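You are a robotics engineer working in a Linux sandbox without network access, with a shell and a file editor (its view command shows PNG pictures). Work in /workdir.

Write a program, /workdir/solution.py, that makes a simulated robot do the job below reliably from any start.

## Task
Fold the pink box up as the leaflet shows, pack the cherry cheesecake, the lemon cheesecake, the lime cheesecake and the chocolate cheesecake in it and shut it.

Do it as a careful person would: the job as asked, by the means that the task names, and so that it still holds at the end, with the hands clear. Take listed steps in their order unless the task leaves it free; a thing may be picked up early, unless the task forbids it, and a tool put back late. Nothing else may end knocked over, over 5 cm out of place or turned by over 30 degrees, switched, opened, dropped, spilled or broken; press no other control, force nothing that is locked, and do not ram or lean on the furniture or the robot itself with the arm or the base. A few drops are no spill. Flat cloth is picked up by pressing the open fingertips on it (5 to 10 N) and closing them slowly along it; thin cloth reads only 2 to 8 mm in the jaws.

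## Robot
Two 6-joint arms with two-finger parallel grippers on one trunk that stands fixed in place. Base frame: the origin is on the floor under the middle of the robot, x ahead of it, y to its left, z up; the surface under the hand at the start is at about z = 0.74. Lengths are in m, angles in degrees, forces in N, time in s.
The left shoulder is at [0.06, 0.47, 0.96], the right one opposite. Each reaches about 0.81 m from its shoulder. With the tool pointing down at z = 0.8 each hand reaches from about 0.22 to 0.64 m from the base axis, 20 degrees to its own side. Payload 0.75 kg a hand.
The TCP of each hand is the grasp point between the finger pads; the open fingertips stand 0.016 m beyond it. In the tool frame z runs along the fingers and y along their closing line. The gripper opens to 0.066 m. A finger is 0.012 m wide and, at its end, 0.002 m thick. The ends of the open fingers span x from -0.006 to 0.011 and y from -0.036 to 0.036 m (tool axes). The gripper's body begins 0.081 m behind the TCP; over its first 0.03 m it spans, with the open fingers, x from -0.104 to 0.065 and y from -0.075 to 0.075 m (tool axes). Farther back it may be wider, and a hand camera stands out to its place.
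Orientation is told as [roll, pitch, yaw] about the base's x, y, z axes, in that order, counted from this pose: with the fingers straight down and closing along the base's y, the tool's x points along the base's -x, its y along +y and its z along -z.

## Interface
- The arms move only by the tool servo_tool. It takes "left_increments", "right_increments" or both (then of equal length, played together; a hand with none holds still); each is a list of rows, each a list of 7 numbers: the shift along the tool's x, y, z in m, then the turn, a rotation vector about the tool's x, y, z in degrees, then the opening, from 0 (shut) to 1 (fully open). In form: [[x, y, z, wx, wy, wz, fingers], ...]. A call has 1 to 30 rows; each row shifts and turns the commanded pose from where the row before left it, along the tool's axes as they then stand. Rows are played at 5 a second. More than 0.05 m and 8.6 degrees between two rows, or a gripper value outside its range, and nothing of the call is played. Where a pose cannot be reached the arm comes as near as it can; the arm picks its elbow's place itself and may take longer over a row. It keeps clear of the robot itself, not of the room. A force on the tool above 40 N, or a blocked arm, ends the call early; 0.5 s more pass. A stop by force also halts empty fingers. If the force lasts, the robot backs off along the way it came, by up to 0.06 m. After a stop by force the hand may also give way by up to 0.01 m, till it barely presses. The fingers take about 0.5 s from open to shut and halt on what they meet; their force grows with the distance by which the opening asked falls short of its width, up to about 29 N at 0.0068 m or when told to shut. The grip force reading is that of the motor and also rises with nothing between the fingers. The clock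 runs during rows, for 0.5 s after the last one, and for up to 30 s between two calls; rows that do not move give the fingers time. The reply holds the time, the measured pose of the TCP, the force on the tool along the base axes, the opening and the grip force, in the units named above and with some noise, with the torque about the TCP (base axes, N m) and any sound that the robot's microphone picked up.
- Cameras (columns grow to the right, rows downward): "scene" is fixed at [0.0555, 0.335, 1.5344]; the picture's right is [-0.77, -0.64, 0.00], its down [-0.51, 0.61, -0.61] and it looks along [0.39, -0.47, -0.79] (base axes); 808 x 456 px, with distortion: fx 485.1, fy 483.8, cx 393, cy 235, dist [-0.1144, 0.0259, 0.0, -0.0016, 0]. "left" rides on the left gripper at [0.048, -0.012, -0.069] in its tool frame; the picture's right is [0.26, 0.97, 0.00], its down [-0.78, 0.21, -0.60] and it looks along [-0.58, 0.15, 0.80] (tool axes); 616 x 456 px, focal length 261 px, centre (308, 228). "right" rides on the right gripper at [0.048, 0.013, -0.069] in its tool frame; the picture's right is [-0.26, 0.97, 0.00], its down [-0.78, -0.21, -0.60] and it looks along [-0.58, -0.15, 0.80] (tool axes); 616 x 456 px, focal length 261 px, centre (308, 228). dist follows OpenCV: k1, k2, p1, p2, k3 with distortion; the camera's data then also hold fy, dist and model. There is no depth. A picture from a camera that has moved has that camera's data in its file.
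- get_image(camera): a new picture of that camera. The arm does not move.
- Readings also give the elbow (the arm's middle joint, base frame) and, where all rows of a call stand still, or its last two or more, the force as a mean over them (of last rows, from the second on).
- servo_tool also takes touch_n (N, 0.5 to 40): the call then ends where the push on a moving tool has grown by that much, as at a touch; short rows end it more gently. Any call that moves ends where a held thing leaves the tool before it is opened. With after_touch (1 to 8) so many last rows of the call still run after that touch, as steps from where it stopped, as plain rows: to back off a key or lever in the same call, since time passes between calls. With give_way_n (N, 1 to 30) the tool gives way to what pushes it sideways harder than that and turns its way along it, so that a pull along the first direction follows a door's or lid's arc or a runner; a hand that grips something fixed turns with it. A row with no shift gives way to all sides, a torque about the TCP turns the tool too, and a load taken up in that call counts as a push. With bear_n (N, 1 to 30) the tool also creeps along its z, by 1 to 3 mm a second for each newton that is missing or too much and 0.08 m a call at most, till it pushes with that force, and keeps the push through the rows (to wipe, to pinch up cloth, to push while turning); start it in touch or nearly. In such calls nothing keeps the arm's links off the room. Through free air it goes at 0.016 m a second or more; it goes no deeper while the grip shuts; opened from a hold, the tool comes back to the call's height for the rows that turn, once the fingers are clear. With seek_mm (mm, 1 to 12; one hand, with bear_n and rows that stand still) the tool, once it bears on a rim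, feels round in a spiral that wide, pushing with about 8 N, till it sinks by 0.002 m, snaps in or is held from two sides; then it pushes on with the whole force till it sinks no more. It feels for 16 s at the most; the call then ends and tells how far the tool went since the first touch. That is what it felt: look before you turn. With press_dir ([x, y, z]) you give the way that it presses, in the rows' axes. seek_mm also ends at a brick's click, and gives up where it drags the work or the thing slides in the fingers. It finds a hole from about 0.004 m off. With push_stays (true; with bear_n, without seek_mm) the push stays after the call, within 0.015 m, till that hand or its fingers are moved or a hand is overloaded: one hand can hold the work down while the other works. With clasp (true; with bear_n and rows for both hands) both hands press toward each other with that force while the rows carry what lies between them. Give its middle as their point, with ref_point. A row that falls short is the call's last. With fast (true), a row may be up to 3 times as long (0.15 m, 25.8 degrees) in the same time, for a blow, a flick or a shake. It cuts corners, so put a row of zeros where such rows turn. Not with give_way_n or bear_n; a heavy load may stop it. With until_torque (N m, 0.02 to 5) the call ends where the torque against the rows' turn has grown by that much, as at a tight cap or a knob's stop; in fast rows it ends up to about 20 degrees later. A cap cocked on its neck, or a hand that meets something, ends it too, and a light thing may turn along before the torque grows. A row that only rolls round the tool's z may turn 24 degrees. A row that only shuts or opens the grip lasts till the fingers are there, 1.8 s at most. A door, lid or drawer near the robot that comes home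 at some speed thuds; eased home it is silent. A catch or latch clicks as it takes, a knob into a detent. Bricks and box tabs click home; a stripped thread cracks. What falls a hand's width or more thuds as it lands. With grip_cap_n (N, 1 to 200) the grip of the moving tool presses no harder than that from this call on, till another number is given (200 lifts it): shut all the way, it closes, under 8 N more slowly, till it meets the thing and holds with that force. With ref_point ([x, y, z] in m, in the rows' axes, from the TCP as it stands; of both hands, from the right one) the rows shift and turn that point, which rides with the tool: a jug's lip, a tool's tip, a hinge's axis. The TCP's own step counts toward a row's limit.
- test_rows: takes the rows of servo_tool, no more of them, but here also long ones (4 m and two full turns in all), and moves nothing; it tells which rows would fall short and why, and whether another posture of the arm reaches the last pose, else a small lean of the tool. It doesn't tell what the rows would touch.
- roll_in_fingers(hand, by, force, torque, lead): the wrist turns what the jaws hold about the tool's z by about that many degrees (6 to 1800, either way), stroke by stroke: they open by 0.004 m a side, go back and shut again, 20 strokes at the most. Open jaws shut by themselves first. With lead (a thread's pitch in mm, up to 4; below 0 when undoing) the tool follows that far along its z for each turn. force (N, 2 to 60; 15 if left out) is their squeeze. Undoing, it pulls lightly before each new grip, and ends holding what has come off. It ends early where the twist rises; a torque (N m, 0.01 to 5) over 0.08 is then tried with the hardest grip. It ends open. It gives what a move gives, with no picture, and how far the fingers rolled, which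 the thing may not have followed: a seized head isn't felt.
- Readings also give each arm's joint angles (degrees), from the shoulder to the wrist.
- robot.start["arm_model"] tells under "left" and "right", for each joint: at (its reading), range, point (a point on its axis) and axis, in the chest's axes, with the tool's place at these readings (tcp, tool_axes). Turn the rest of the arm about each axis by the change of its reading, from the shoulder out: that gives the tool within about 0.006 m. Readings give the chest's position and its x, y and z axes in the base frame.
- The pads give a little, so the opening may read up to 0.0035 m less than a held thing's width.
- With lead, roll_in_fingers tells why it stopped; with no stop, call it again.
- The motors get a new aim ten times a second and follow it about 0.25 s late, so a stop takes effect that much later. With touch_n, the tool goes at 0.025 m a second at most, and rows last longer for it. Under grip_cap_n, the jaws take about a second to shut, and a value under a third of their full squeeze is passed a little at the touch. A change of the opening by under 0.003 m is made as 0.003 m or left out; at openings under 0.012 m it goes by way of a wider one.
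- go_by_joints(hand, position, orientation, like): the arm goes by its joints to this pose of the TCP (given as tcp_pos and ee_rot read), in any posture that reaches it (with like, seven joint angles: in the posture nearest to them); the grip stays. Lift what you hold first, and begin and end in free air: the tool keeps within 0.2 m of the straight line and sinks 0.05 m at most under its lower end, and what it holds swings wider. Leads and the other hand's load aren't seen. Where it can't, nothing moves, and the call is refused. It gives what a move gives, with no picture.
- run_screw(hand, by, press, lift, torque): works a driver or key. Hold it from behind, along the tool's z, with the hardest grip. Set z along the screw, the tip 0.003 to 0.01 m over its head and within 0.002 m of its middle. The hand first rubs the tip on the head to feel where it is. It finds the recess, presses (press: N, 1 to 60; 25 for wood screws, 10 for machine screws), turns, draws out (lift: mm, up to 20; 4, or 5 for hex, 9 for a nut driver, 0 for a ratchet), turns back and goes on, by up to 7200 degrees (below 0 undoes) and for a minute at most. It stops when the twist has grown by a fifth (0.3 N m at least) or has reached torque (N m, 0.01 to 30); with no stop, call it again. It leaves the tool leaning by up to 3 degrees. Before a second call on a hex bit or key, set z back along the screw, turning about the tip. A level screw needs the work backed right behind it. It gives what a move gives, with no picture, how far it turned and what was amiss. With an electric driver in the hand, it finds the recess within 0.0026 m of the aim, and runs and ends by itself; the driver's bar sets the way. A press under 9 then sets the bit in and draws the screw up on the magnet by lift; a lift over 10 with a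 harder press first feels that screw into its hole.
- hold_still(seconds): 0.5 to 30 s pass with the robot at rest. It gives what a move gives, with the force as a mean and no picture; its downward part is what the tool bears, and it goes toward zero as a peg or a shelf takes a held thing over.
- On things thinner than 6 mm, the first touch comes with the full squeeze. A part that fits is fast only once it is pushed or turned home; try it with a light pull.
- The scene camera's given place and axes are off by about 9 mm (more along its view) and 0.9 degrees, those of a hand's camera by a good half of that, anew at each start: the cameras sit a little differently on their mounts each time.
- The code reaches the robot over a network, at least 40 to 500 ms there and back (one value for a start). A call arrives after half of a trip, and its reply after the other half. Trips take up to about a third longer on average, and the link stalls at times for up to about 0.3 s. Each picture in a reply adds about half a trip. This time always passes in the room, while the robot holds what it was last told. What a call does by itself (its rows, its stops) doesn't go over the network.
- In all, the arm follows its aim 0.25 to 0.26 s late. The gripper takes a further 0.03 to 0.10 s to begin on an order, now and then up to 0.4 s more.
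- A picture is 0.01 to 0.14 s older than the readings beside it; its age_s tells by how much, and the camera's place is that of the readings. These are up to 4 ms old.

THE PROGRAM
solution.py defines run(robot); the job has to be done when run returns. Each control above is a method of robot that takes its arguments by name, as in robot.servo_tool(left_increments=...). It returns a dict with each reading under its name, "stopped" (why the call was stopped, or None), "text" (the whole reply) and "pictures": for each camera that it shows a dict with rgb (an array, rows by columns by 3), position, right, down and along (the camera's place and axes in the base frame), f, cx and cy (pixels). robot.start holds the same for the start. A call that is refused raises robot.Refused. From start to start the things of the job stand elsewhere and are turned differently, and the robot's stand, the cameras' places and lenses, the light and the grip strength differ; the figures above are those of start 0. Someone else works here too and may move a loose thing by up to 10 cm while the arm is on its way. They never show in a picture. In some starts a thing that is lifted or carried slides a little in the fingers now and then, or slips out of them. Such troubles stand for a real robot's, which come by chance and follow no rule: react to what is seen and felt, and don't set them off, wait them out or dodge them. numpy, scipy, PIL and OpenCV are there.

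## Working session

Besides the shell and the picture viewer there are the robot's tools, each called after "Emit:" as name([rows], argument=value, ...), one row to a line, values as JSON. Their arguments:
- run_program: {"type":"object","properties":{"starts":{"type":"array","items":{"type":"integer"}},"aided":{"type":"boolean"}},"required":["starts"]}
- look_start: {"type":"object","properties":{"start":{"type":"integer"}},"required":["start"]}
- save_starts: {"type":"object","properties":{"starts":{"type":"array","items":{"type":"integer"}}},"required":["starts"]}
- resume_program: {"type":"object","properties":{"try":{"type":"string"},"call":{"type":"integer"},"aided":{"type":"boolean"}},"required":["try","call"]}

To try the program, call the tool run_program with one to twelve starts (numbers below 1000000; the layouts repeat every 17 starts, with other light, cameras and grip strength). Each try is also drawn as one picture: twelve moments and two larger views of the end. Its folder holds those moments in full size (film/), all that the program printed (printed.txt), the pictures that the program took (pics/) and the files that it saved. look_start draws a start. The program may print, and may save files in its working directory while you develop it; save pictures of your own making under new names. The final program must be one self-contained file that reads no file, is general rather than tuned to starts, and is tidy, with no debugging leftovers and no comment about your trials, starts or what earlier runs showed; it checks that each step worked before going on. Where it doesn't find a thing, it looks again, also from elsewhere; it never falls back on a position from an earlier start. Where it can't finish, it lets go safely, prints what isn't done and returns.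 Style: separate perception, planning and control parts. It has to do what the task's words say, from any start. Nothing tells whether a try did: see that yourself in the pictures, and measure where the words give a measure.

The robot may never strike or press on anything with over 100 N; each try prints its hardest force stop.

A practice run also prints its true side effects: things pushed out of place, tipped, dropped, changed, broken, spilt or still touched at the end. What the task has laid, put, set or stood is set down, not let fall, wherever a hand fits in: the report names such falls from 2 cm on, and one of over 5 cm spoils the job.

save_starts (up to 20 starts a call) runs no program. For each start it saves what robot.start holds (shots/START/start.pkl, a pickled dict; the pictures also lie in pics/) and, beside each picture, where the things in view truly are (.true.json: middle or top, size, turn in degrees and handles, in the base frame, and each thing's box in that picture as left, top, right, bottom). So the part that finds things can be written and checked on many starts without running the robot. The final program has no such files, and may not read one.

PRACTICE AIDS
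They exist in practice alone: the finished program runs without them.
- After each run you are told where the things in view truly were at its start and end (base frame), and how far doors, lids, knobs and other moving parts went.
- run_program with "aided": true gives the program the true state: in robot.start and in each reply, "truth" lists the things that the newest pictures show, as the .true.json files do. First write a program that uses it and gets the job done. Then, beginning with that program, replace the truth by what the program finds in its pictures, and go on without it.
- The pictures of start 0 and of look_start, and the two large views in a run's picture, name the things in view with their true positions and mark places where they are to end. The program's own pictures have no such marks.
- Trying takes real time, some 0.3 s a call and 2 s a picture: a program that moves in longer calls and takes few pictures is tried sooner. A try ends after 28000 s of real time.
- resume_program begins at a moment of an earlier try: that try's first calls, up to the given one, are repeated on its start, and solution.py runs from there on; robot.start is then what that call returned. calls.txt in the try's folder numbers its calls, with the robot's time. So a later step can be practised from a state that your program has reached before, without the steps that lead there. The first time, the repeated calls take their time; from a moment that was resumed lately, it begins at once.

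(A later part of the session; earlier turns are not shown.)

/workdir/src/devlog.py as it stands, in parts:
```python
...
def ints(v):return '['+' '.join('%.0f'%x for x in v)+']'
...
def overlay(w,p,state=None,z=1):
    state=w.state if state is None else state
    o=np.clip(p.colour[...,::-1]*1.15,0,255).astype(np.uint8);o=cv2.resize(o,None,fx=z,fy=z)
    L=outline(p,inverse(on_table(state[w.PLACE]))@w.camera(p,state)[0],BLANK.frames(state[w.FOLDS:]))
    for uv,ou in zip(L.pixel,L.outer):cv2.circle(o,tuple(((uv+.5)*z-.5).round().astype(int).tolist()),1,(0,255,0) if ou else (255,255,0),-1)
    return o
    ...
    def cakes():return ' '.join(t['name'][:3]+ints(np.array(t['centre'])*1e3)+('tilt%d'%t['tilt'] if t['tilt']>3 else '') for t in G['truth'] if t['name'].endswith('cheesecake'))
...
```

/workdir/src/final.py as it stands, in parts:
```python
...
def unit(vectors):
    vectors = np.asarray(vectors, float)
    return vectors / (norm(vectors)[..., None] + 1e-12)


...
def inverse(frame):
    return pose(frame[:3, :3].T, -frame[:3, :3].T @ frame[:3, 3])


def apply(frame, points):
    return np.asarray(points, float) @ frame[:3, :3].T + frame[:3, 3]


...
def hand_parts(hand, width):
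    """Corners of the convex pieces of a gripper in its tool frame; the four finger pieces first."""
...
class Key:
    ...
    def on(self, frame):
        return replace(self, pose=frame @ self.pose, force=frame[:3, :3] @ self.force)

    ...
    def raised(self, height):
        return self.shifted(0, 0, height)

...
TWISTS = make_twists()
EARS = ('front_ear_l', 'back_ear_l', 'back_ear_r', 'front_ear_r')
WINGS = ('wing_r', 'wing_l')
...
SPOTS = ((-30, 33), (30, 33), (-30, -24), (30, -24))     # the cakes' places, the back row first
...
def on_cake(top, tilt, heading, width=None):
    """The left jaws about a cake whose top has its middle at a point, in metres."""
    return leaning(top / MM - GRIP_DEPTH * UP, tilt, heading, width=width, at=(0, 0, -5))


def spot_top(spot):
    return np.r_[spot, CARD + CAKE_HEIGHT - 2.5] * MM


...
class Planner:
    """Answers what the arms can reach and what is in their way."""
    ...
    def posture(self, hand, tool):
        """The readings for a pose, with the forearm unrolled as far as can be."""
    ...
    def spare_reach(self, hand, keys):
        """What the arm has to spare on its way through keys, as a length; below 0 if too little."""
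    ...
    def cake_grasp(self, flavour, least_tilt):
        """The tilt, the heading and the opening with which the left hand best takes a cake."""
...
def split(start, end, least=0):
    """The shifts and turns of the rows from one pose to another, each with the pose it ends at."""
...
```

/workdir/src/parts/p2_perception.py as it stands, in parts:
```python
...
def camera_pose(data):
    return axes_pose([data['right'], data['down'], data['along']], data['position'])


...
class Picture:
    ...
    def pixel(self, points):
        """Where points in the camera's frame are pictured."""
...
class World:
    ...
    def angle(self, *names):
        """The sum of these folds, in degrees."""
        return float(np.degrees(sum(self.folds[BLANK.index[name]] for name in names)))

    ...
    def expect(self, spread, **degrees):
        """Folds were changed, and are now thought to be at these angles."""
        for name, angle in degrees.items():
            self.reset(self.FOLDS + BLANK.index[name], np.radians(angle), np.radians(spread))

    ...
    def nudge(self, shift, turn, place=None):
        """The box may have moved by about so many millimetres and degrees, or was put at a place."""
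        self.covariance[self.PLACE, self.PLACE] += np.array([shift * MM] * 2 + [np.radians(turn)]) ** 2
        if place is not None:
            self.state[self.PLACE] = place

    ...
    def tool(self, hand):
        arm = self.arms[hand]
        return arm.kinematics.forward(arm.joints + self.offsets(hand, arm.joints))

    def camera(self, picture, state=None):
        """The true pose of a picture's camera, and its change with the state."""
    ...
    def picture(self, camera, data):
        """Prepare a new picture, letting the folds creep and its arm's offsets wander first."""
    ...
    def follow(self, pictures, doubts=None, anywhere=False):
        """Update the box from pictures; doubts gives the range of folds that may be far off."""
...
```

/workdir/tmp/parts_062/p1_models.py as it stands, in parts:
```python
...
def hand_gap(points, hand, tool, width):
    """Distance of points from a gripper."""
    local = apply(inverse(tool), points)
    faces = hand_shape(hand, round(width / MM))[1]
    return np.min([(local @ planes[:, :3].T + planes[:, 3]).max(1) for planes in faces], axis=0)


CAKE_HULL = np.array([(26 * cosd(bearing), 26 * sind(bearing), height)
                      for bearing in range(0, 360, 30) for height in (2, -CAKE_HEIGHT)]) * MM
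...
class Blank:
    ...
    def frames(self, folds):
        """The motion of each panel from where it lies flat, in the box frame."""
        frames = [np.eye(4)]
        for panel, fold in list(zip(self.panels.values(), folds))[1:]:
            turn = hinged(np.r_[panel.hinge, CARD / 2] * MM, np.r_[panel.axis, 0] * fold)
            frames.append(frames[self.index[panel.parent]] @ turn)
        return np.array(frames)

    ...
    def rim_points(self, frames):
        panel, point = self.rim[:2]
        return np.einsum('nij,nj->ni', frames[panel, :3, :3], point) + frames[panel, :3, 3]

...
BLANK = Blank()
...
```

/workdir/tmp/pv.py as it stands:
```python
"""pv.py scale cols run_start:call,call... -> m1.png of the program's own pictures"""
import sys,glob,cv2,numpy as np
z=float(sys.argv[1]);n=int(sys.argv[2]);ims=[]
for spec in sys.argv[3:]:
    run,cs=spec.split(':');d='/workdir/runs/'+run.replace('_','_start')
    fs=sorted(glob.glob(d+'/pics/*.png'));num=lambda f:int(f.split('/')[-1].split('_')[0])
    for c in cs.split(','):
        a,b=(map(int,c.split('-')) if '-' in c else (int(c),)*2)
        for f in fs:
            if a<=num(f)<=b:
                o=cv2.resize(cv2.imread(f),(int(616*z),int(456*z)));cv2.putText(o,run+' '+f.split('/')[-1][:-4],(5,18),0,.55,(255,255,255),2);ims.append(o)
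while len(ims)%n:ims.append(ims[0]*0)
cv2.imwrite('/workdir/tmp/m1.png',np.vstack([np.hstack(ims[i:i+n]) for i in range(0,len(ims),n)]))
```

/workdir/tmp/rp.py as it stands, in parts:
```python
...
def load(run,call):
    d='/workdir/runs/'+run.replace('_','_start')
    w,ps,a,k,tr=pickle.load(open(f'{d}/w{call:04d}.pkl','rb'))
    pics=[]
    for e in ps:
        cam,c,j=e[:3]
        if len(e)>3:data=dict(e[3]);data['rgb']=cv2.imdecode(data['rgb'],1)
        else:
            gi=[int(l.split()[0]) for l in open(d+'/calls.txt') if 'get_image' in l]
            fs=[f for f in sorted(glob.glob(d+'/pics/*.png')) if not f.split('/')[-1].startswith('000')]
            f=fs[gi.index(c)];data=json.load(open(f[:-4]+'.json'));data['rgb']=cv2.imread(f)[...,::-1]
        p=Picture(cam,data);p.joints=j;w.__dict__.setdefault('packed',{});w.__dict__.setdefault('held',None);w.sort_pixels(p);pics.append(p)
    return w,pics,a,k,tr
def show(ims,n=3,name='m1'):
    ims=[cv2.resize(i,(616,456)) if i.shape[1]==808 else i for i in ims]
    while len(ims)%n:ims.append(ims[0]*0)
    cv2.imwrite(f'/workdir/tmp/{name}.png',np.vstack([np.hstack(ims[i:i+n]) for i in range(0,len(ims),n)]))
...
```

View /workdir/tmp/m1.png

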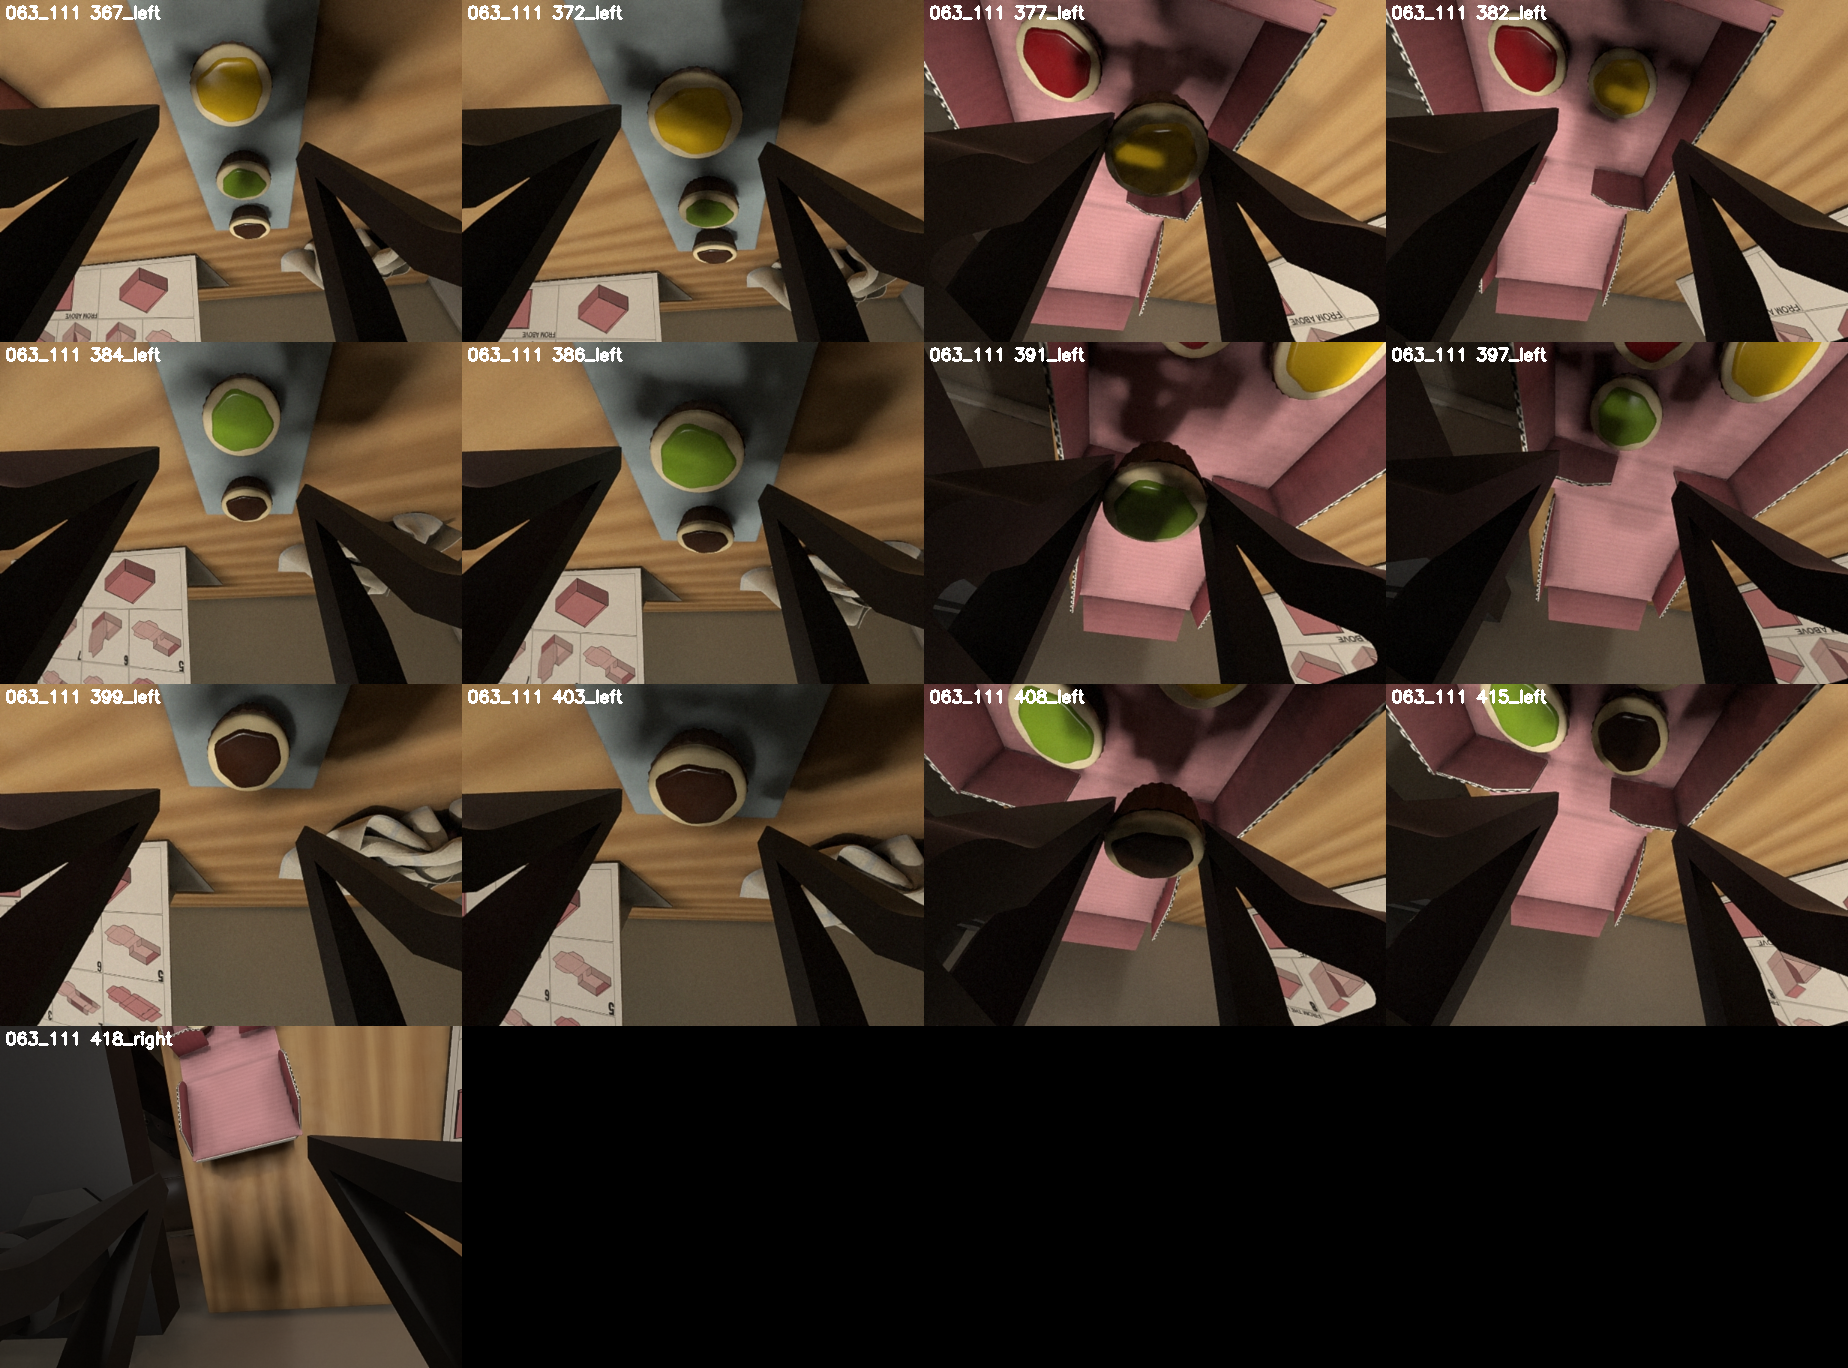

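```bash
cd /workdir/runs; ls 063_start114/pics/*.png | tail -90 | xargs -n1 basename | tr '\n' ' ' | sed 's/.png//g'| cut -c1-500; python3 ../tmp/pv.py 1 3 063_111:425-469
```

```text
407_right 409_right 419_right 421_right 428_right 431_left 433_left 439_left 441_left 443_left 445_left 450_left 456_left 458_left 462_left 467_left 472_left 474_left 477_left 482_left 487_left 490_left 493_left 498_left 503_left 506_right 512_left 514_left 529_left 533_right 542_right 548_right 549_left 550_scene 554_right 555_left 556_scene 560_right 561_left 562_scene 565_right 570_right 571_left 572_scene 576_right 577_left 578_scene 582_right 583_left 584_scene 587_right 592_right 593_left 
```

View /workdir/tmp/m1.png

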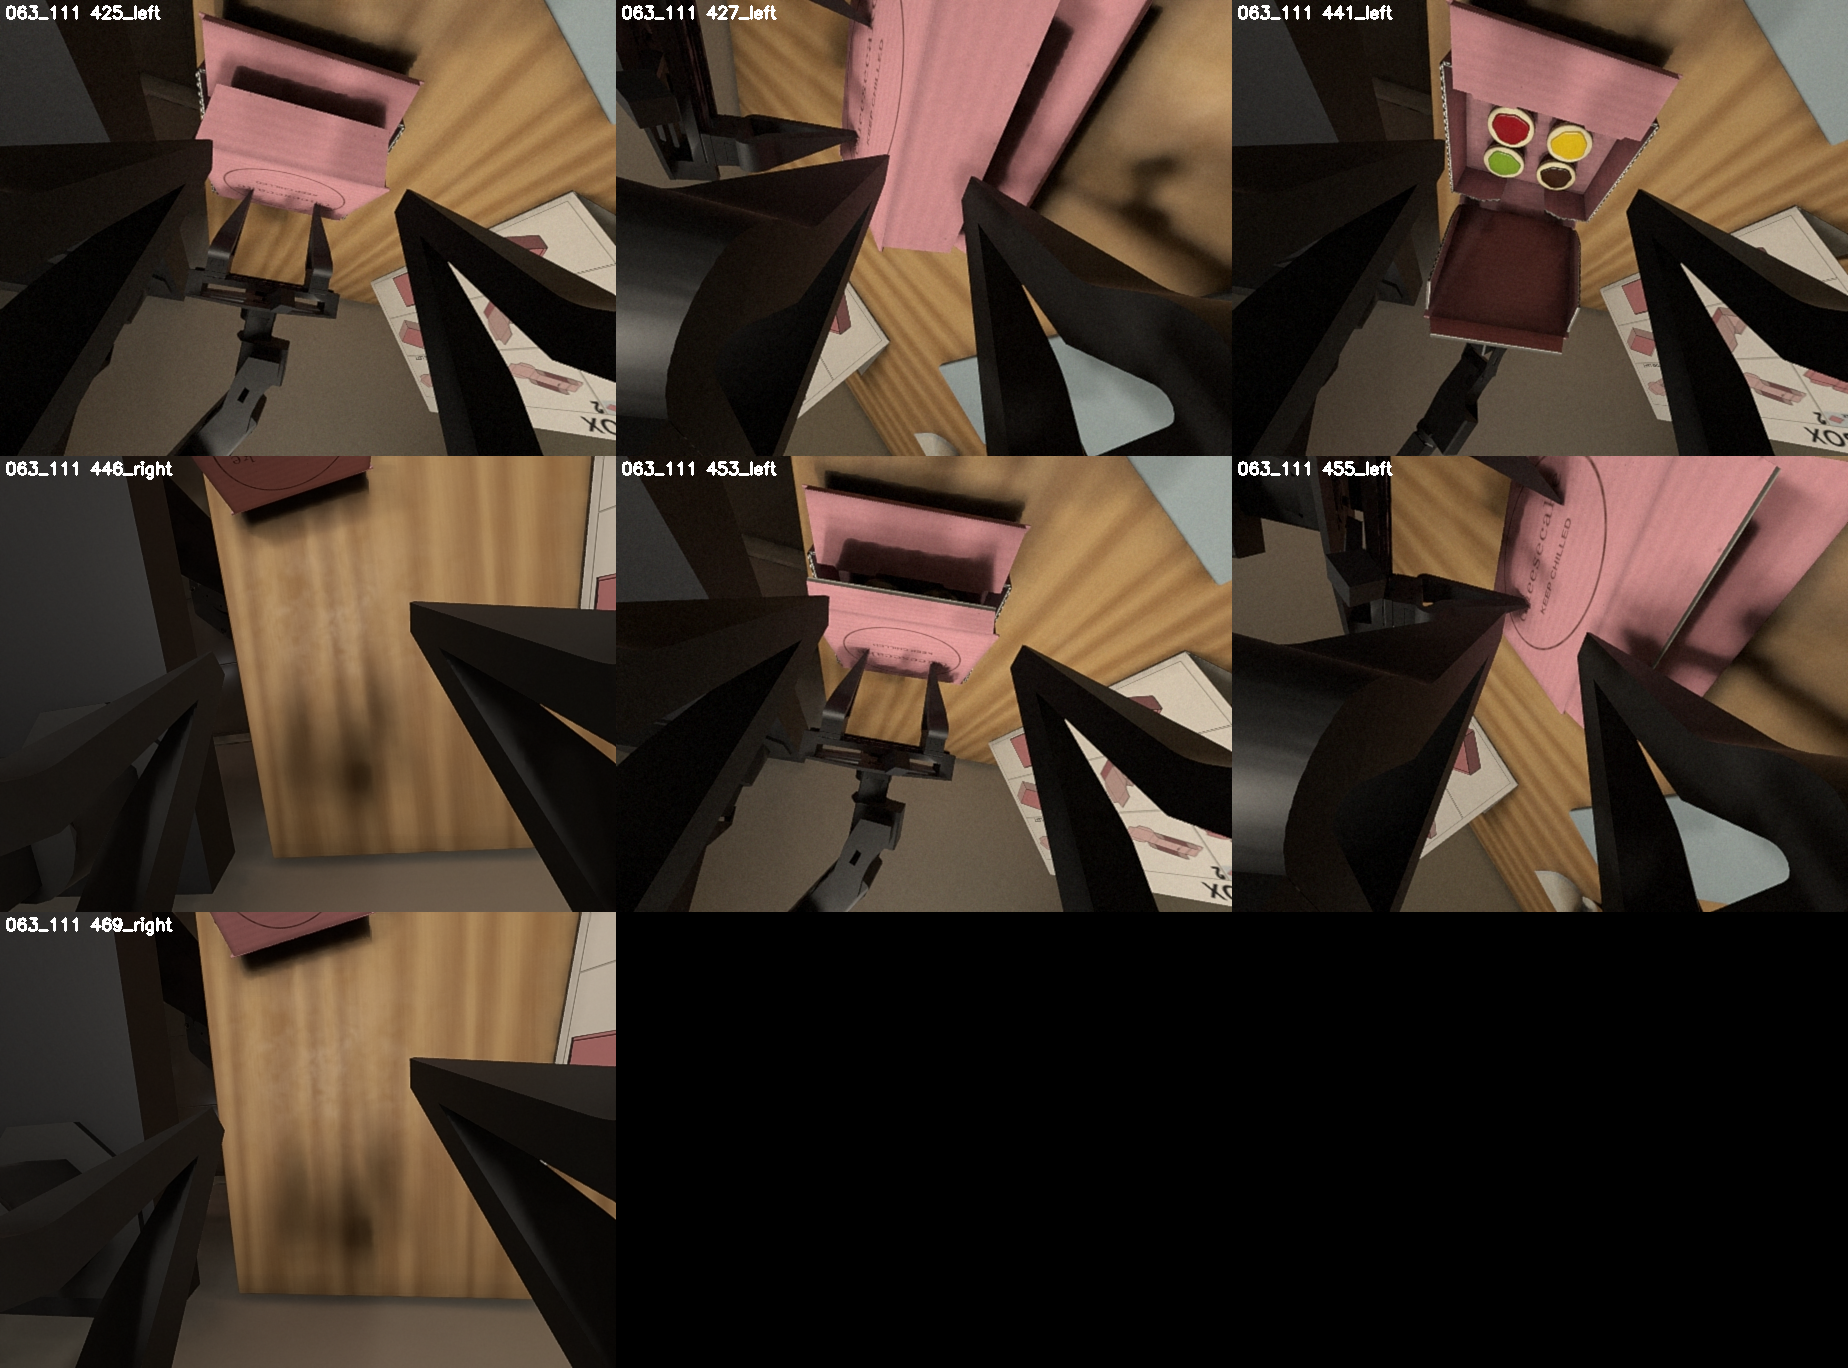

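```bash
cd /workdir/runs; python3 ../tmp/pv.py 0.6 5 063_111:332-364,377,382 063_114:431-441,450,456,467,472,482,487,512
```

```text
(no output)
```

View /workdir/tmp/m1.png

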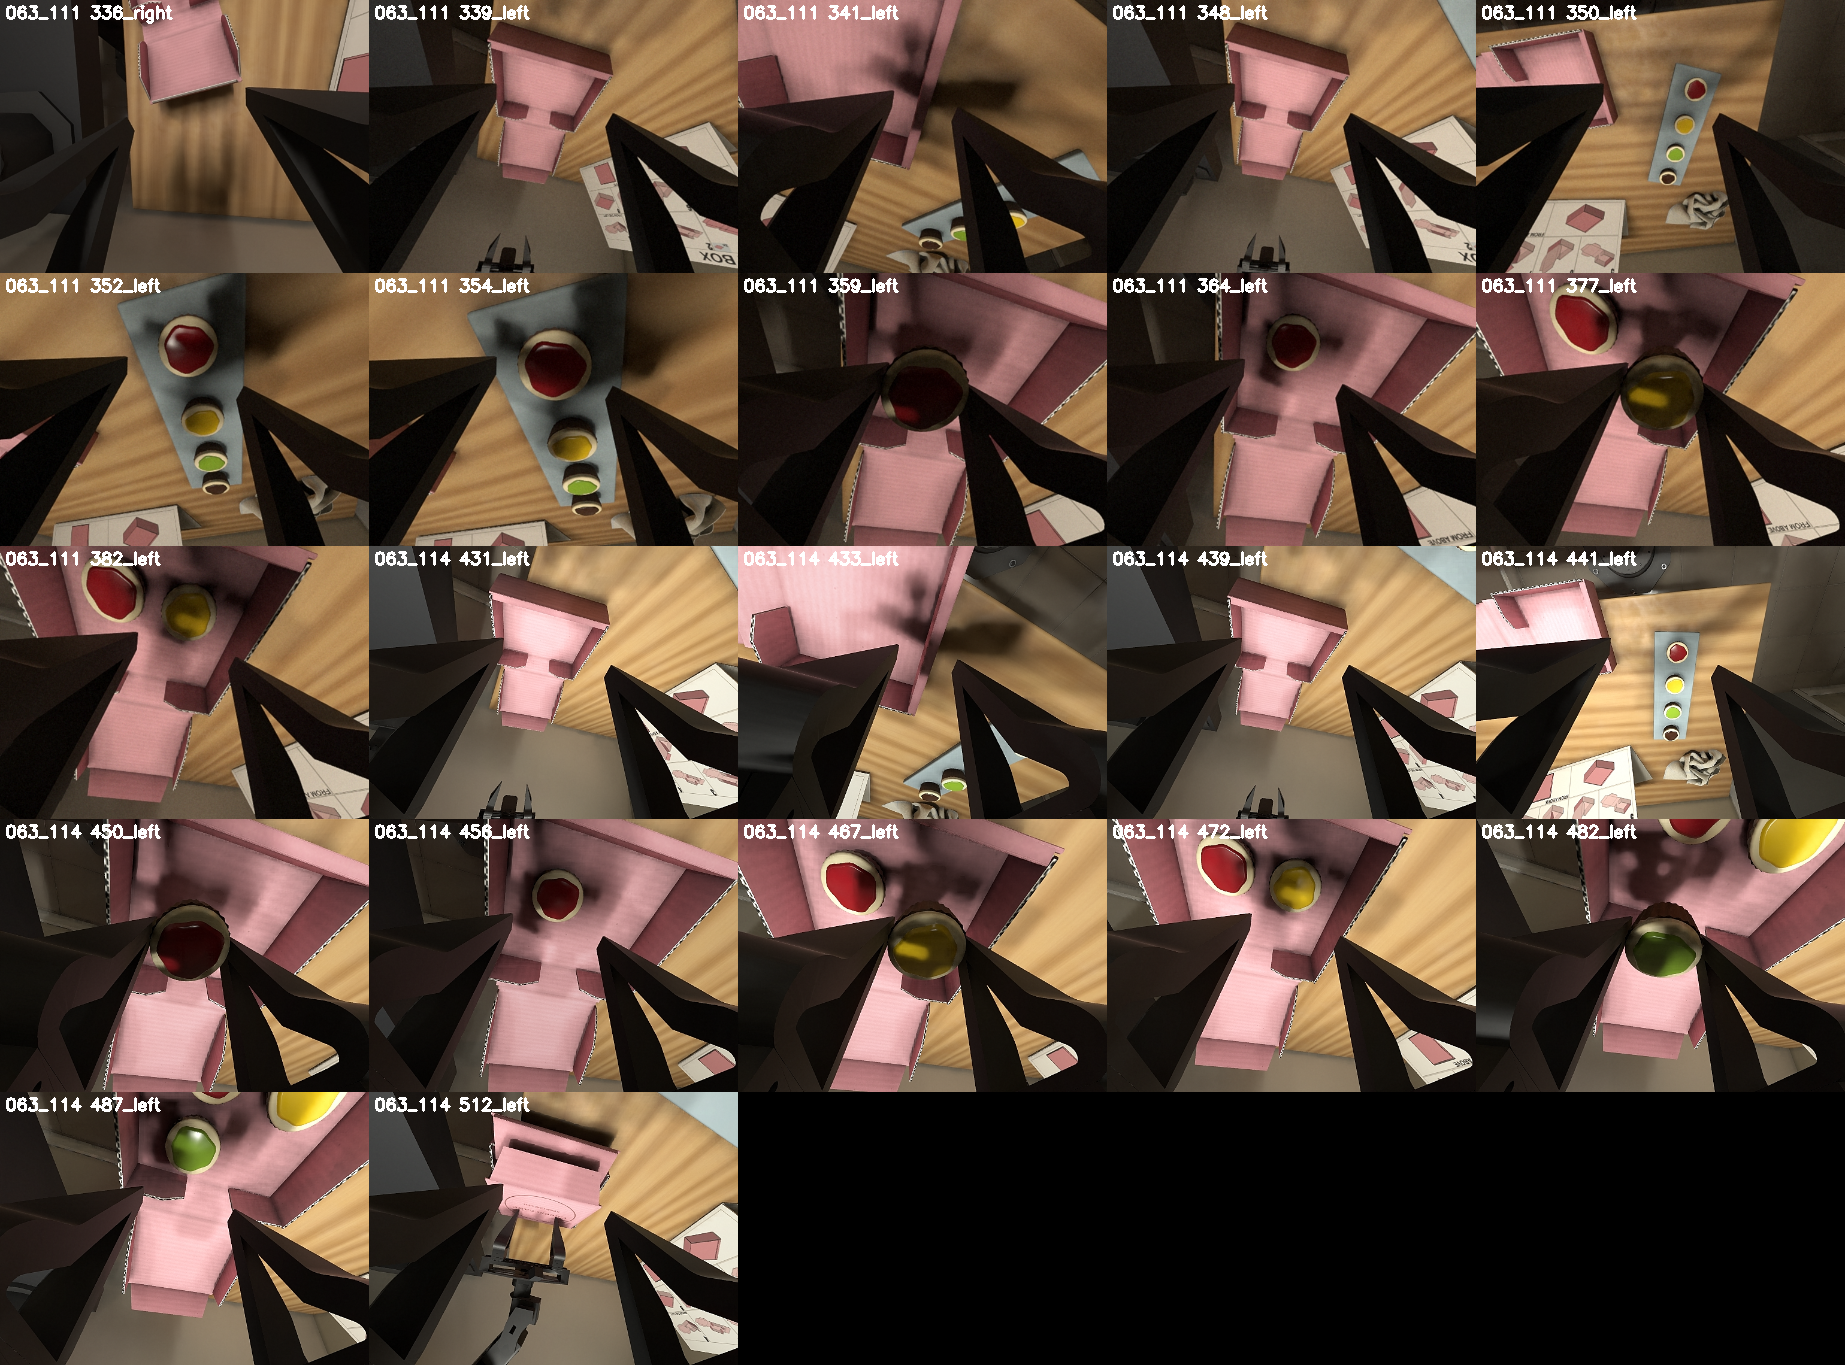

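```bash
cd /workdir; ls runs/063_start111/film runs/063_start114/film | tr '\n' ' '; sed -n '/^SPOTS/,/^Stage/p' src/parts/p3_planning.py; sed -n '/^def hand_parts/,/^def hand_gap/p' src/parts/p1_models.py; grep -h "set_down\|place_cake" runs/062_start{19,37,34}/out.txt | grep "  m " | awk '{print $2,$4,$6,$7,$8,$9,$10,$11,$12,$13,$14,$15,$16,$17,$18}' | grep -v travel | head -30 | cut -c1-130
```

```text
runs/063_start111/film: 00_0s.png 01_47s.png 02_101s.png 03_175s.png 04_309s.png 05_495s.png 06_771s.png 07_1011s.png 08_1107s.png 09_1180s.png 10_1250s.png 11_1318s.png  runs/063_start114/film: 00_0s.png 01_52s.png 02_153s.png 03_273s.png 04_449s.png 05_699s.png 06_1070s.png 07_1212s.png 08_1284s.png 09_1371s.png 10_1484s.png 11_1522s.png SPOTS = ((-30, 33), (30, 33), (-30, -24), (30, -24))     # the cakes' places, the back row first
GRIP_DEPTH = 11.5                                        # of the pads' middle under a cake's top


def on_cake(top, tilt, heading, width=None):
    """The left jaws about a cake whose top has its middle at a point, in metres."""
    return leaning(top / MM - GRIP_DEPTH * UP, tilt, heading, width=width, at=(0, 0, -5))


def spot_top(spot):
    return np.r_[spot, CARD + CAKE_HEIGHT - 2.5] * MM


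def most_tilt(spot):
    """How far the fingers can lean at a spot without meeting the front wall."""
    return 31 if spot[1] > 0 else 22


Stage = namedtuple('Stage', 'wish folds needs')
def hand_parts(hand, width):
    """Corners of the convex pieces of a gripper in its tool frame; the four finger pieces first."""
    knuckle = cuboid((-24, 29), (5, 25), [-44])
    blade = np.vstack([cuboid((-2.4, 7.4), (0, BLADE), [16]), knuckle])
    heel = np.vstack([knuckle, cuboid((-20, 25), (5, 34), [-80])])
    fingers = [(piece + [0, width / 2, 0]) * [1, side, 1]
               for piece in (blade, heel) for side in (1, -1)]
    lens = 13 if hand == 'right' else -13
    return fingers + [cuboid((-24, 28), (-75, 75), (-81, -118)),
                      cuboid((40, 65), (lens - 11, lens + 11), (-66, -88)),
                      cuboid((-108, -55), (-23, 23), (-95, -150)),
                      cuboid((-36, 26), (-26, 26), (-118, -215))]


@functools.lru_cache(maxsize=None)
def hand_shape(hand, millimetres):
    """Points along a gripper's edges, and the face planes of each of its pieces."""
    points, faces = [], []
    for corners in hand_parts(hand, millimetres * MM):
        hull = ConvexHull(corners)
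        faces.append(np.unique(hull.equations.round(6), axis=0))
        edges = {pair for face in hull.simplices for pair in itertools.combinations(sorted(face), 2)}
        for a, b in edges:
            count = int(norm(corners[a] - corners[b]) / 0.014) + 2
            points.append(np.linspace(corners[a], corners[b], count))
    return np.unique(np.vstack(points).round(5), axis=0), faces


def hand_gap(points, hand, tool, width):
c391 pack.place_cake.approach tip [32 -23 42] err [2 0 -1] F [0 1 2] w40.6
c392 pack.place_cake.set_down tip [31 -23 7] err [1 1 1] F [-0 1 3] w41.0
c393 pack.place_cake.set_down tip [31 -24 4] err [1 -0 -2] F [0 -2 2] w54.6
c394 pack.place_cake.set_down tip [31 -23 81] err [1 1 -1] F [-0 0 -3] w55.0
c405 pack.place_cake.approach tip [-30 -23 44] err [-0 1 1] F [-1 2 2] w40.6
c406 pack.place_cake.set_down tip [-29 -24 8] err [1 -1 1] F [1 -3 3] w41.0
c407 pack.place_cake.set_down tip [-30 -24 5] err [0 -1 -1] F [-1 2 2] w54.6
c408 pack.place_cake.set_down tip [-29 -22 82] err [1 1 -1] F [1 -0 -2] w55.0
c420 pack.place_cake.approach tip [30 35 44] err [0 -0 1] F [-0 2 2] w40.2
c421 pack.place_cake.set_down tip [31 33 6] err [1 -2 -1] F [1 -4 2] w40.2
c422 pack.place_cake.set_down tip [30 34 6] err [0 -0 -1] F [1 -2 4] w55.0
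c423 pack.place_cake.set_down tip [31 34 81] err [1 -1 -2] F [-1 -0 -4] w55.4
c435 pack.place_cake.approach tip [-29 36 44] err [1 1 1] F [0 -0 1] w41.0
c436 pack.place_cake.set_down tip [-30 36 8] err [0 1 1] F [2 -5 2] w41.0
c437 pack.place_cake.set_down tip [-30 37 9] err [0 1 1] F [2 -4 2] w54.6
c438 pack.place_cake.set_down tip [-31 36 81] err [-1 0 -2] F [1 -1 -4] w55.0
c328 pack.place_cake.approach tip [-28 37 43] err [2 1 0] F [-1 2 1] w42.1
c329 pack.place_cake.approach tip [-30 35 43] err [-0 0 -0] F [-1 2 1] w42.1
c330 pack.place_cake.set_down tip [-31 34 7] err [-1 -1 -0] F [3 -5 2] w42.1
c331 pack.place_cake.set_down tip [-31 35 7] err [-1 -0 -0] F [3 -5 2] w55.1
c332 pack.place_cake.set_down tip [-32 34 84] err [-2 -1 1] F [1 0 -3] w55.1
c344 pack.place_cake.approach tip [30 34 42] err [0 -0 -1] F [-1 0 1] w40.0
c345 pack.place_cake.set_down tip [32 34 7] err [2 -0 0] F [3 -7 3] w40.1
c346 pack.place_cake.set_down tip [32 34 6] err [2 -0 -1] F [3 -8 3] w55.0
c347 pack.place_cake.set_down tip [30 38 86] err [-0 3 3] F [1 0 -3] w55.1
c361 pack.place_cake.approach tip [-30 -22 46] err [0 1 3] F [-2 1 1] w40.1
c362 pack.place_cake.approach tip [-29 -22 46] err [1 1 3] F [3 -7 1] w40.1
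c363 pack.place_cake.approach tip [-30 -21 45] err [0 2 2] F [6 -9 -0] w40.1
c364 pack.place_cake.approach tip [-29 -27 35] err [1 -4 -7] F [2 -3 -1] w40.1
c365 pack.place_cake.set_down tip [-31 -22 9] err [-1 1 3] F [-1 2 1] w40.1
```

```bash
cd /workdir/tmp; cat > q6.py <<'E'
from rp import *
w0=pickle.load(open('/workdir/runs/062_start34/'+sorted(f for f in os.listdir('/workdir/runs/062_start34') if f.startswith('w03'))[-8],'rb'))[0]
ims=[]
for spec in sys.argv[1:]:
    run,cs=spec.split(':');d='/workdir/runs/'+run.replace('_','_start')
    for c in cs.split(','):
        f=glob.glob(f'{d}/pics/{c}_*.png')[0];cam=f[:-4].split('_')[-1];data=json.load(open(f[:-4]+'.json'));data['rgb']=cv2.imread(f)[...,::-1]
        w=copy.deepcopy(w0);w.cakes={};w.held=None;w.packed={i:spot_top(s) for i,s in enumerate(SPOTS)}
        w.state[:42]=0;w.covariance[:]=0;w.covariance[np.arange(len(w.state)),np.arange(len(w.state))]=0.015**2
        w.state[w.PLACE]=0.328,-0.085,np.radians(183);w.nudge(15,3);w.expect(8,side_l=87,side_r=87,back=15,lid=10)
        arm=w.arms[cam];arm.joints=w.last_seen[cam]=Planner(w).posture(cam,camera_pose(data)@inverse(arm.mount));arm.width=0.055
        p=w.picture(cam,data);ok=w.follow([p],{'back':(0,40)},anywhere=True)
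        print(run,c,ok,'sides %.1f %.1f'%(w.angle('side_r'),w.angle('side_l')),'ears %.0f %.0f'%(w.angle('back_ear_r'),w.angle('back_ear_l')));ims.append(overlay(w,p))
show([cv2.resize(i,None,fx=.6,fy=.6) for i in ims],5)
E
python3 q6.py 063_111:382,391,397,408,415,418 063_114:472,482,487,498,503,506
```

```text
063_111 382 True sides 88.4 88.9 ears 90 90
063_111 391 True sides 88.8 87.5 ears 91 90
063_111 397 True sides 84.2 83.9 ears 90 90
063_111 408 True sides 84.8 86.8 ears 91 90
063_111 415 True sides 84.1 84.8 ears 91 90
063_111 418 True sides 86.5 85.0 ears 91 90
063_114 472 True sides 87.9 88.4 ears 91 90
063_114 482 True sides 89.5 88.4 ears 91 90
063_114 487 True sides 89.1 89.0 ears 91 89
063_114 498 True sides 87.4 89.1 ears 91 90
063_114 503 True sides 84.5 84.7 ears 91 90
063_114 506 True sides 86.5 87.0 ears 91 90
```

```bash
cd /workdir/tmp; cat > q7.py <<'E'
from rp import *
import re
# pictures in which one camera sees the other hand's camera body large
best=[]
for run in('062_34','062_37','062_32'):
    d='/workdir/runs/'+run.replace('_','_start')
    for f in sorted(glob.glob(d+'/w0*.pkl')):
        w,ps,a,k,tr=pickle.load(open(f,'rb'))
        for cam,c,j,data in ps:
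            if cam=='scene':continue
            o='left' if cam=='right' else 'right';T=w.tool(o);C=camera_pose(data);q=apply(inverse(C)@T,np.array([.055,0,-.075]))
            side=abs(unit(C[:3,3]-apply(T,np.array([.055,0,-.075])))@T[:3,1])
            if q[2]>0.05 and abs(q[0]/q[2])<1.05 and abs(q[1]/q[2])<0.8:best.append((q[2]/(side+.2),run,int(f[-8:-4]),round(q[2],2),round(side,2),cam))
best.sort();print(best[:8]);ims=[]
for _,run,c,_,_,cam in best[:6]:
    w,ps,a,k,tr=load(run,c);p=ps[0];o='left' if cam=='right' else 'right';V=inverse(w.camera(p)[0])@w.tool(o);z=5
    im=cv2.resize(np.uint8(255*(np.clip(p.colour[...,::-1],0,255)/255)**.5),None,fx=z,fy=z,interpolation=cv2.INTER_CUBIC)
    for n,piece in enumerate(hand_parts(o,w.arms[o].width)):
        cv2.polylines(im,[cv2.convexHull(np.int32((p.pixel(apply(V,piece))+.5)*z))],True,(0,255,255) if n==5 else (0,255,0),1)
    u,v=np.int32(p.pixel(apply(V,np.array([.04,0,-.06])))*z);im=np.pad(im,((300,300),(300,300),(0,0)));ims.append(im[v+72:v+528,u-8:u+608].copy())
show(ims)
E
python3 q7.py
```

```text
[(np.float64(0.20100033962268063), '062_37', 394, np.float64(0.1), np.float64(0.31), 'left'), (np.float64(0.21794452635482492), '062_37', 158, np.float64(0.26), np.float64(0.98), 'left'), (np.float64(0.23080092347880501), '062_32', 162, np.float64(0.27), np.float64(0.98), 'left'), (np.float64(0.23083176263777058), '062_34', 147, np.float64(0.27), np.float64(0.98), 'left'), (np.float64(0.2429931029285584), '062_34', 401, np.float64(0.11), np.float64(0.24), 'left'), (np.float64(0.2546218294060129), '062_32', 426, np.float64(0.11), np.float64(0.21), 'left'), (np.float64(0.30541079500403834), '062_34', 159, np.float64(0.25), np.float64(0.62), 'right'), (np.float64(0.31710232956555856), '062_37', 169, np.float64(0.25), np.float64(0.6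), 'right')]
```

View /workdir/tmp/m1.png

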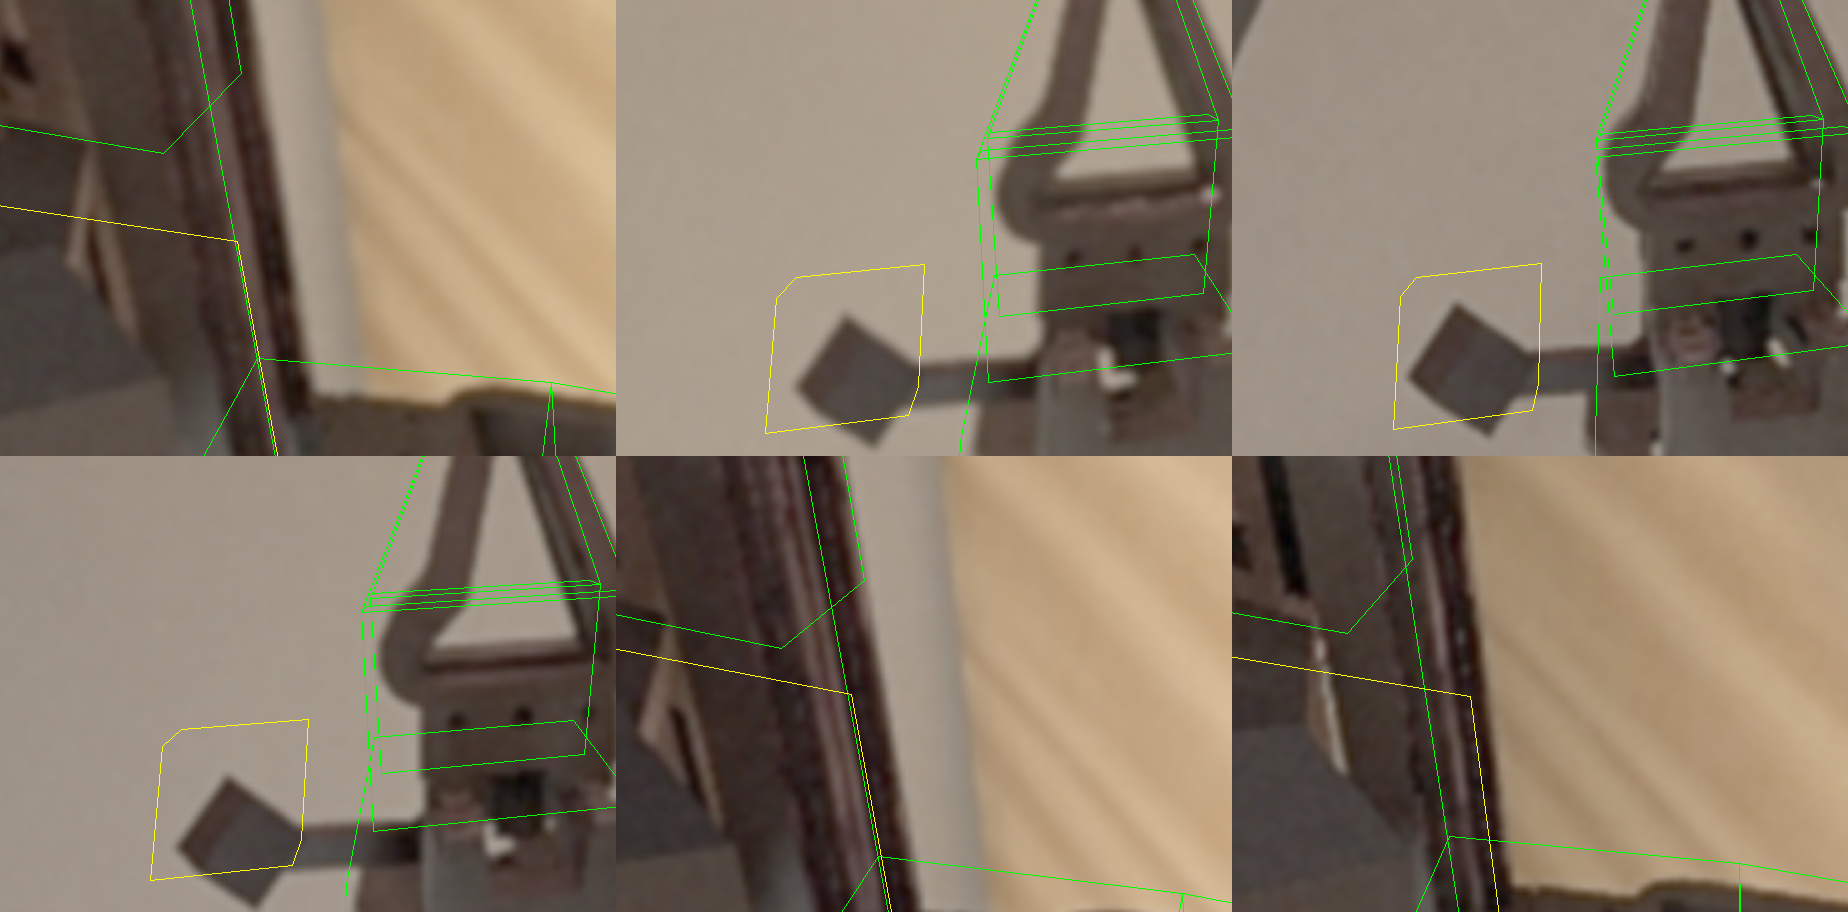

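```bash
cd /workdir/tmp; sed -n '/^def hand_gap/,/^CARD/p' ../src/parts/p1_models.py | head -30; grep -n "CAKE_\|^CARD\|^BLADE" ../src/parts/p1_models.py; cat > q8.py <<'E'
from rp import *
folds=BLANK.folds(side_l=89,side_r=89,**dict.fromkeys(EARS,90),front=90,top=76,inner=102,back=17,lid=9,wing_l=93,wing_r=93,flap=55)
rim=BLANK.rim_points(BLANK.frames(folds));print(len(rim),np.round(rim[(abs(rim[:,0])<.01)&(rim[:,1]<0)]*1e3)[:6].tolist(), np.round(rim[(abs(rim[:,1])<.003)&(rim[:,0]>0)]*1e3).tolist())
ridge=np.array([[x,-.072,.051] for x in np.arange(-.078,.079,.004)]);rim=np.vstack([rim,ridge])
for spot in SPOTS[1::2]:
    others=np.vstack([CAKE_HULL+spot_top(s) for s in SPOTS if s!=spot]);print(spot,'rows tilt, cols heading 100..40: walls/cakes')
    for tilt in (0,10,16,22,28,34,40):
        row=[]
        for h in (100,90,80,70,60,50,40):
            k=on_cake(spot_top(spot),tilt,h).raised(-1)
            row.append('%3.0f/%-3.0f'%tuple(1e3*hand_gap(p,'left',k.pose,0.054).min() for p in(rim,others)))
        print('%2d'%tilt,' '.join(row))
E
python3 q8.py
```

```text
def hand_gap(points, hand, tool, width):
    """Distance of points from a gripper."""
    local = apply(inverse(tool), points)
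    faces = hand_shape(hand, round(width / MM))[1]
    return np.min([(local @ planes[:, :3].T + planes[:, 3]).max(1) for planes in faces], axis=0)


CAKE_HULL = np.array([(26 * cosd(bearing), 26 * sind(bearing), height)
                      for bearing in range(0, 360, 30) for height in (2, -CAKE_HEIGHT)]) * MM

Panel = namedtuple('Panel', 'parent hinge axis pieces')
Piece = namedtuple('Piece', 'panel normals limits corners')


def blank_panels():
    """The flat blank: each panel's parent, its hinge and its convex pieces."""
    def both_halves(half):
        return half + [(-x, y) for x, y in half[::-1]]

    def band(*half):
        return [both_halves(list(half))]

    tabs = [[(s * 29, -182.5), (s * 30, -185.7), (s * 60, -185.7), (s * 61, -182.5)]
            for s in (1, -1)]
    panels = {
        'base': Panel(None, (0, 0), (0, 0), band((81.5, -79), (81.5, 79))),
        'front': Panel('base', (0, -79), (-1, 0), band((83, -128.3), (83, -79))),
        'top': Panel('front', (0, -128.3), (-1, 0), band((79.5, -134.8), (79.5, -128.3))),
        'inner': Panel('top', (0, -134.8), (-1, 0), band((76.5, -182.5), (79.5, -134.8)) + tabs),
        'back': Panel('base', (0, 79), (1, 0), band((81.5, 79), (81.5, 128.3))),
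49:BLADE = 1.75                                 # thickness of a fingertip
50:CARD = 3                                     # thickness of the card
51:CAKE_RADIUS, CAKE_HEIGHT, CREAM_RADIUS = 24, 23.5, 22.8
212:CAKE_HULL = np.array([(26 * cosd(bearing), 26 * sind(bearing), height)
213:                      for bearing in range(0, 360, 30) for height in (2, -CAKE_HEIGHT)]) * MM
2786 [[-6.0, -79.0, 0.0], [-6.0, -79.0, 3.0], [-2.0, -79.0, 0.0], [-2.0, -79.0, 3.0], [2.0, -79.0, 0.0], [2.0, -79.0, 3.0]] [[82.0, 0.0, 0.0], [82.0, 0.0, 3.0], [84.0, 0.0, 51.0], [81.0, 0.0, 51.0], [83.0, 0.0, 1.0], [80.0, 0.0, 2.0]]
(30, 33) rows tilt, cols heading 100..40: walls/cakes
 0   2/-3    5/-2    2/-3    1/-0    1/2     2/2     5/0  
10  -0/-2    3/-2    4/-3    4/-3    5/1     7/-0   10/-2 
16  -2/-1    1/-2    5/-3    5/-3    6/-0    8/-0   11/-2 
22  -5/0     0/-2    6/-3    7/-3    9/-0   11/-3   15/-3 
28  -4/2    -1/-2    6/-4    6/-3    9/-0   13/-3   15/-3 
34  -5/2    -3/-1   -1/-5   -0/-3    2/-0    8/-3   13/-5 
40  -9/0    -4/-1   -3/-5   -2/-3    1/-0    4/-3    9/-5 
(30, -24) rows tilt, cols heading 100..40: walls/cakes
 0   2/-3    5/-2    2/-3    1/-0    1/2     1/2    -1/0  
10  -0/-2    3/-2    4/-3    1/-3   -1/1    -4/-0   -5/3  
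16  -2/-1    1/-2    1/-3   -3/-3   -5/-0   -7/-0   -8/2  
22  -4/0     0/-2   -3/-3   -5/-3   -7/-0   -7/-1   -8/-1 
28  -4/2    -3/-2   -3/-4   -4/-3   -5/-0   -7/-1   -7/-3 
34  -6/2    -8/-1   -6/-5   -4/-3   -5/-0   -6/-1   -8/-5 
40  -9/2    -9/-1   -9/-5   -5/-3   -5/-0   -7/-1   -8/-5 
```

```bash
cd /workdir/tmp; cat > q9.py <<'E'
from rp import *
for run in('062_34','062_27','062_40'):
    d='/workdir/runs/'+run.replace('_','_start')
    job=pickle.load(open(sorted(glob.glob(d+'/job_*step.pkl'))[-4],'rb'))[0];w=job.world;P=job.planner
    print(run,ints(w.place*[1e3,1e3,57.3]),[(f[:3],ints(w.cakes[f][:2]*1e3),P.cake_grasp(f,0)[0]) for f in w.cakes])
    for spot in SPOTS:
        row=[]
        for sw in(0,5,10,15,20):
            h=90-np.sign(spot[0])*sw
            row.append(next((t for t in range(0,50,2) if P.spare_reach('left',[on_cake(spot_top(spot),t,h).on(w.box).raised(z) for z in(0,70)])>0.002),None))
        print('  ',spot,row)
for xy in((.62,.116),(.618,.057),(.581,.098),(.533,0)):
    w.cakes={'lime':np.r_[xy,.7735]};print(xy,P.cake_grasp('lime',0))
E
python3 q9.py
```

```text
062_34 [325 -85 183] [('lem', '[381 139]', 0), ('cho', '[528 84]', 9), ('lim', '[457 111]', 0)]
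   (-30, 33) [24, 24, 22, 22, 22]
   (30, 33) [16, 18, 18, 20, 20]
   (-30, -24) [8, 8, 8, 8, 8]
   (30, -24) [2, 2, 2, 2, 2]
062_27 [325 -120 190] [('lem', '[444 78]', 0), ('lim', '[370 46]', 0), ('cho', '[297 17]', 0)]
   (-30, 33) [34, 34, 32, 32, 32]
   (30, 33) [28, 28, 30, 32, 34]
   (-30, -24) [16, 16, 14, 14, 14]
   (30, -24) [10, 12, 12, 12, 12]
062_40 [309 -97 184] [('lem', '[397 72]', 0), ('lim', '[476 89]', 0), ('cho', '[550 106]', 9)]
   (-30, 33) [26, 24, 24, 24, 24]
   (30, 33) [18, 18, 20, 20, 22]
   (-30, -24) [8, 8, 8, 8, 8]
   (30, -24) [2, 2, 2, 2, 2]
(0.62, 0.116) (24, np.float64(-32.29873503586101), 66)
(0.618, 0.057) (33, np.float64(-36.50674861957759), 66)
(0.581, 0.098) (18, np.float64(-35.52727361930627), 66)
(0.533, 0) (24, np.float64(-44.81772347968406), 66)
```

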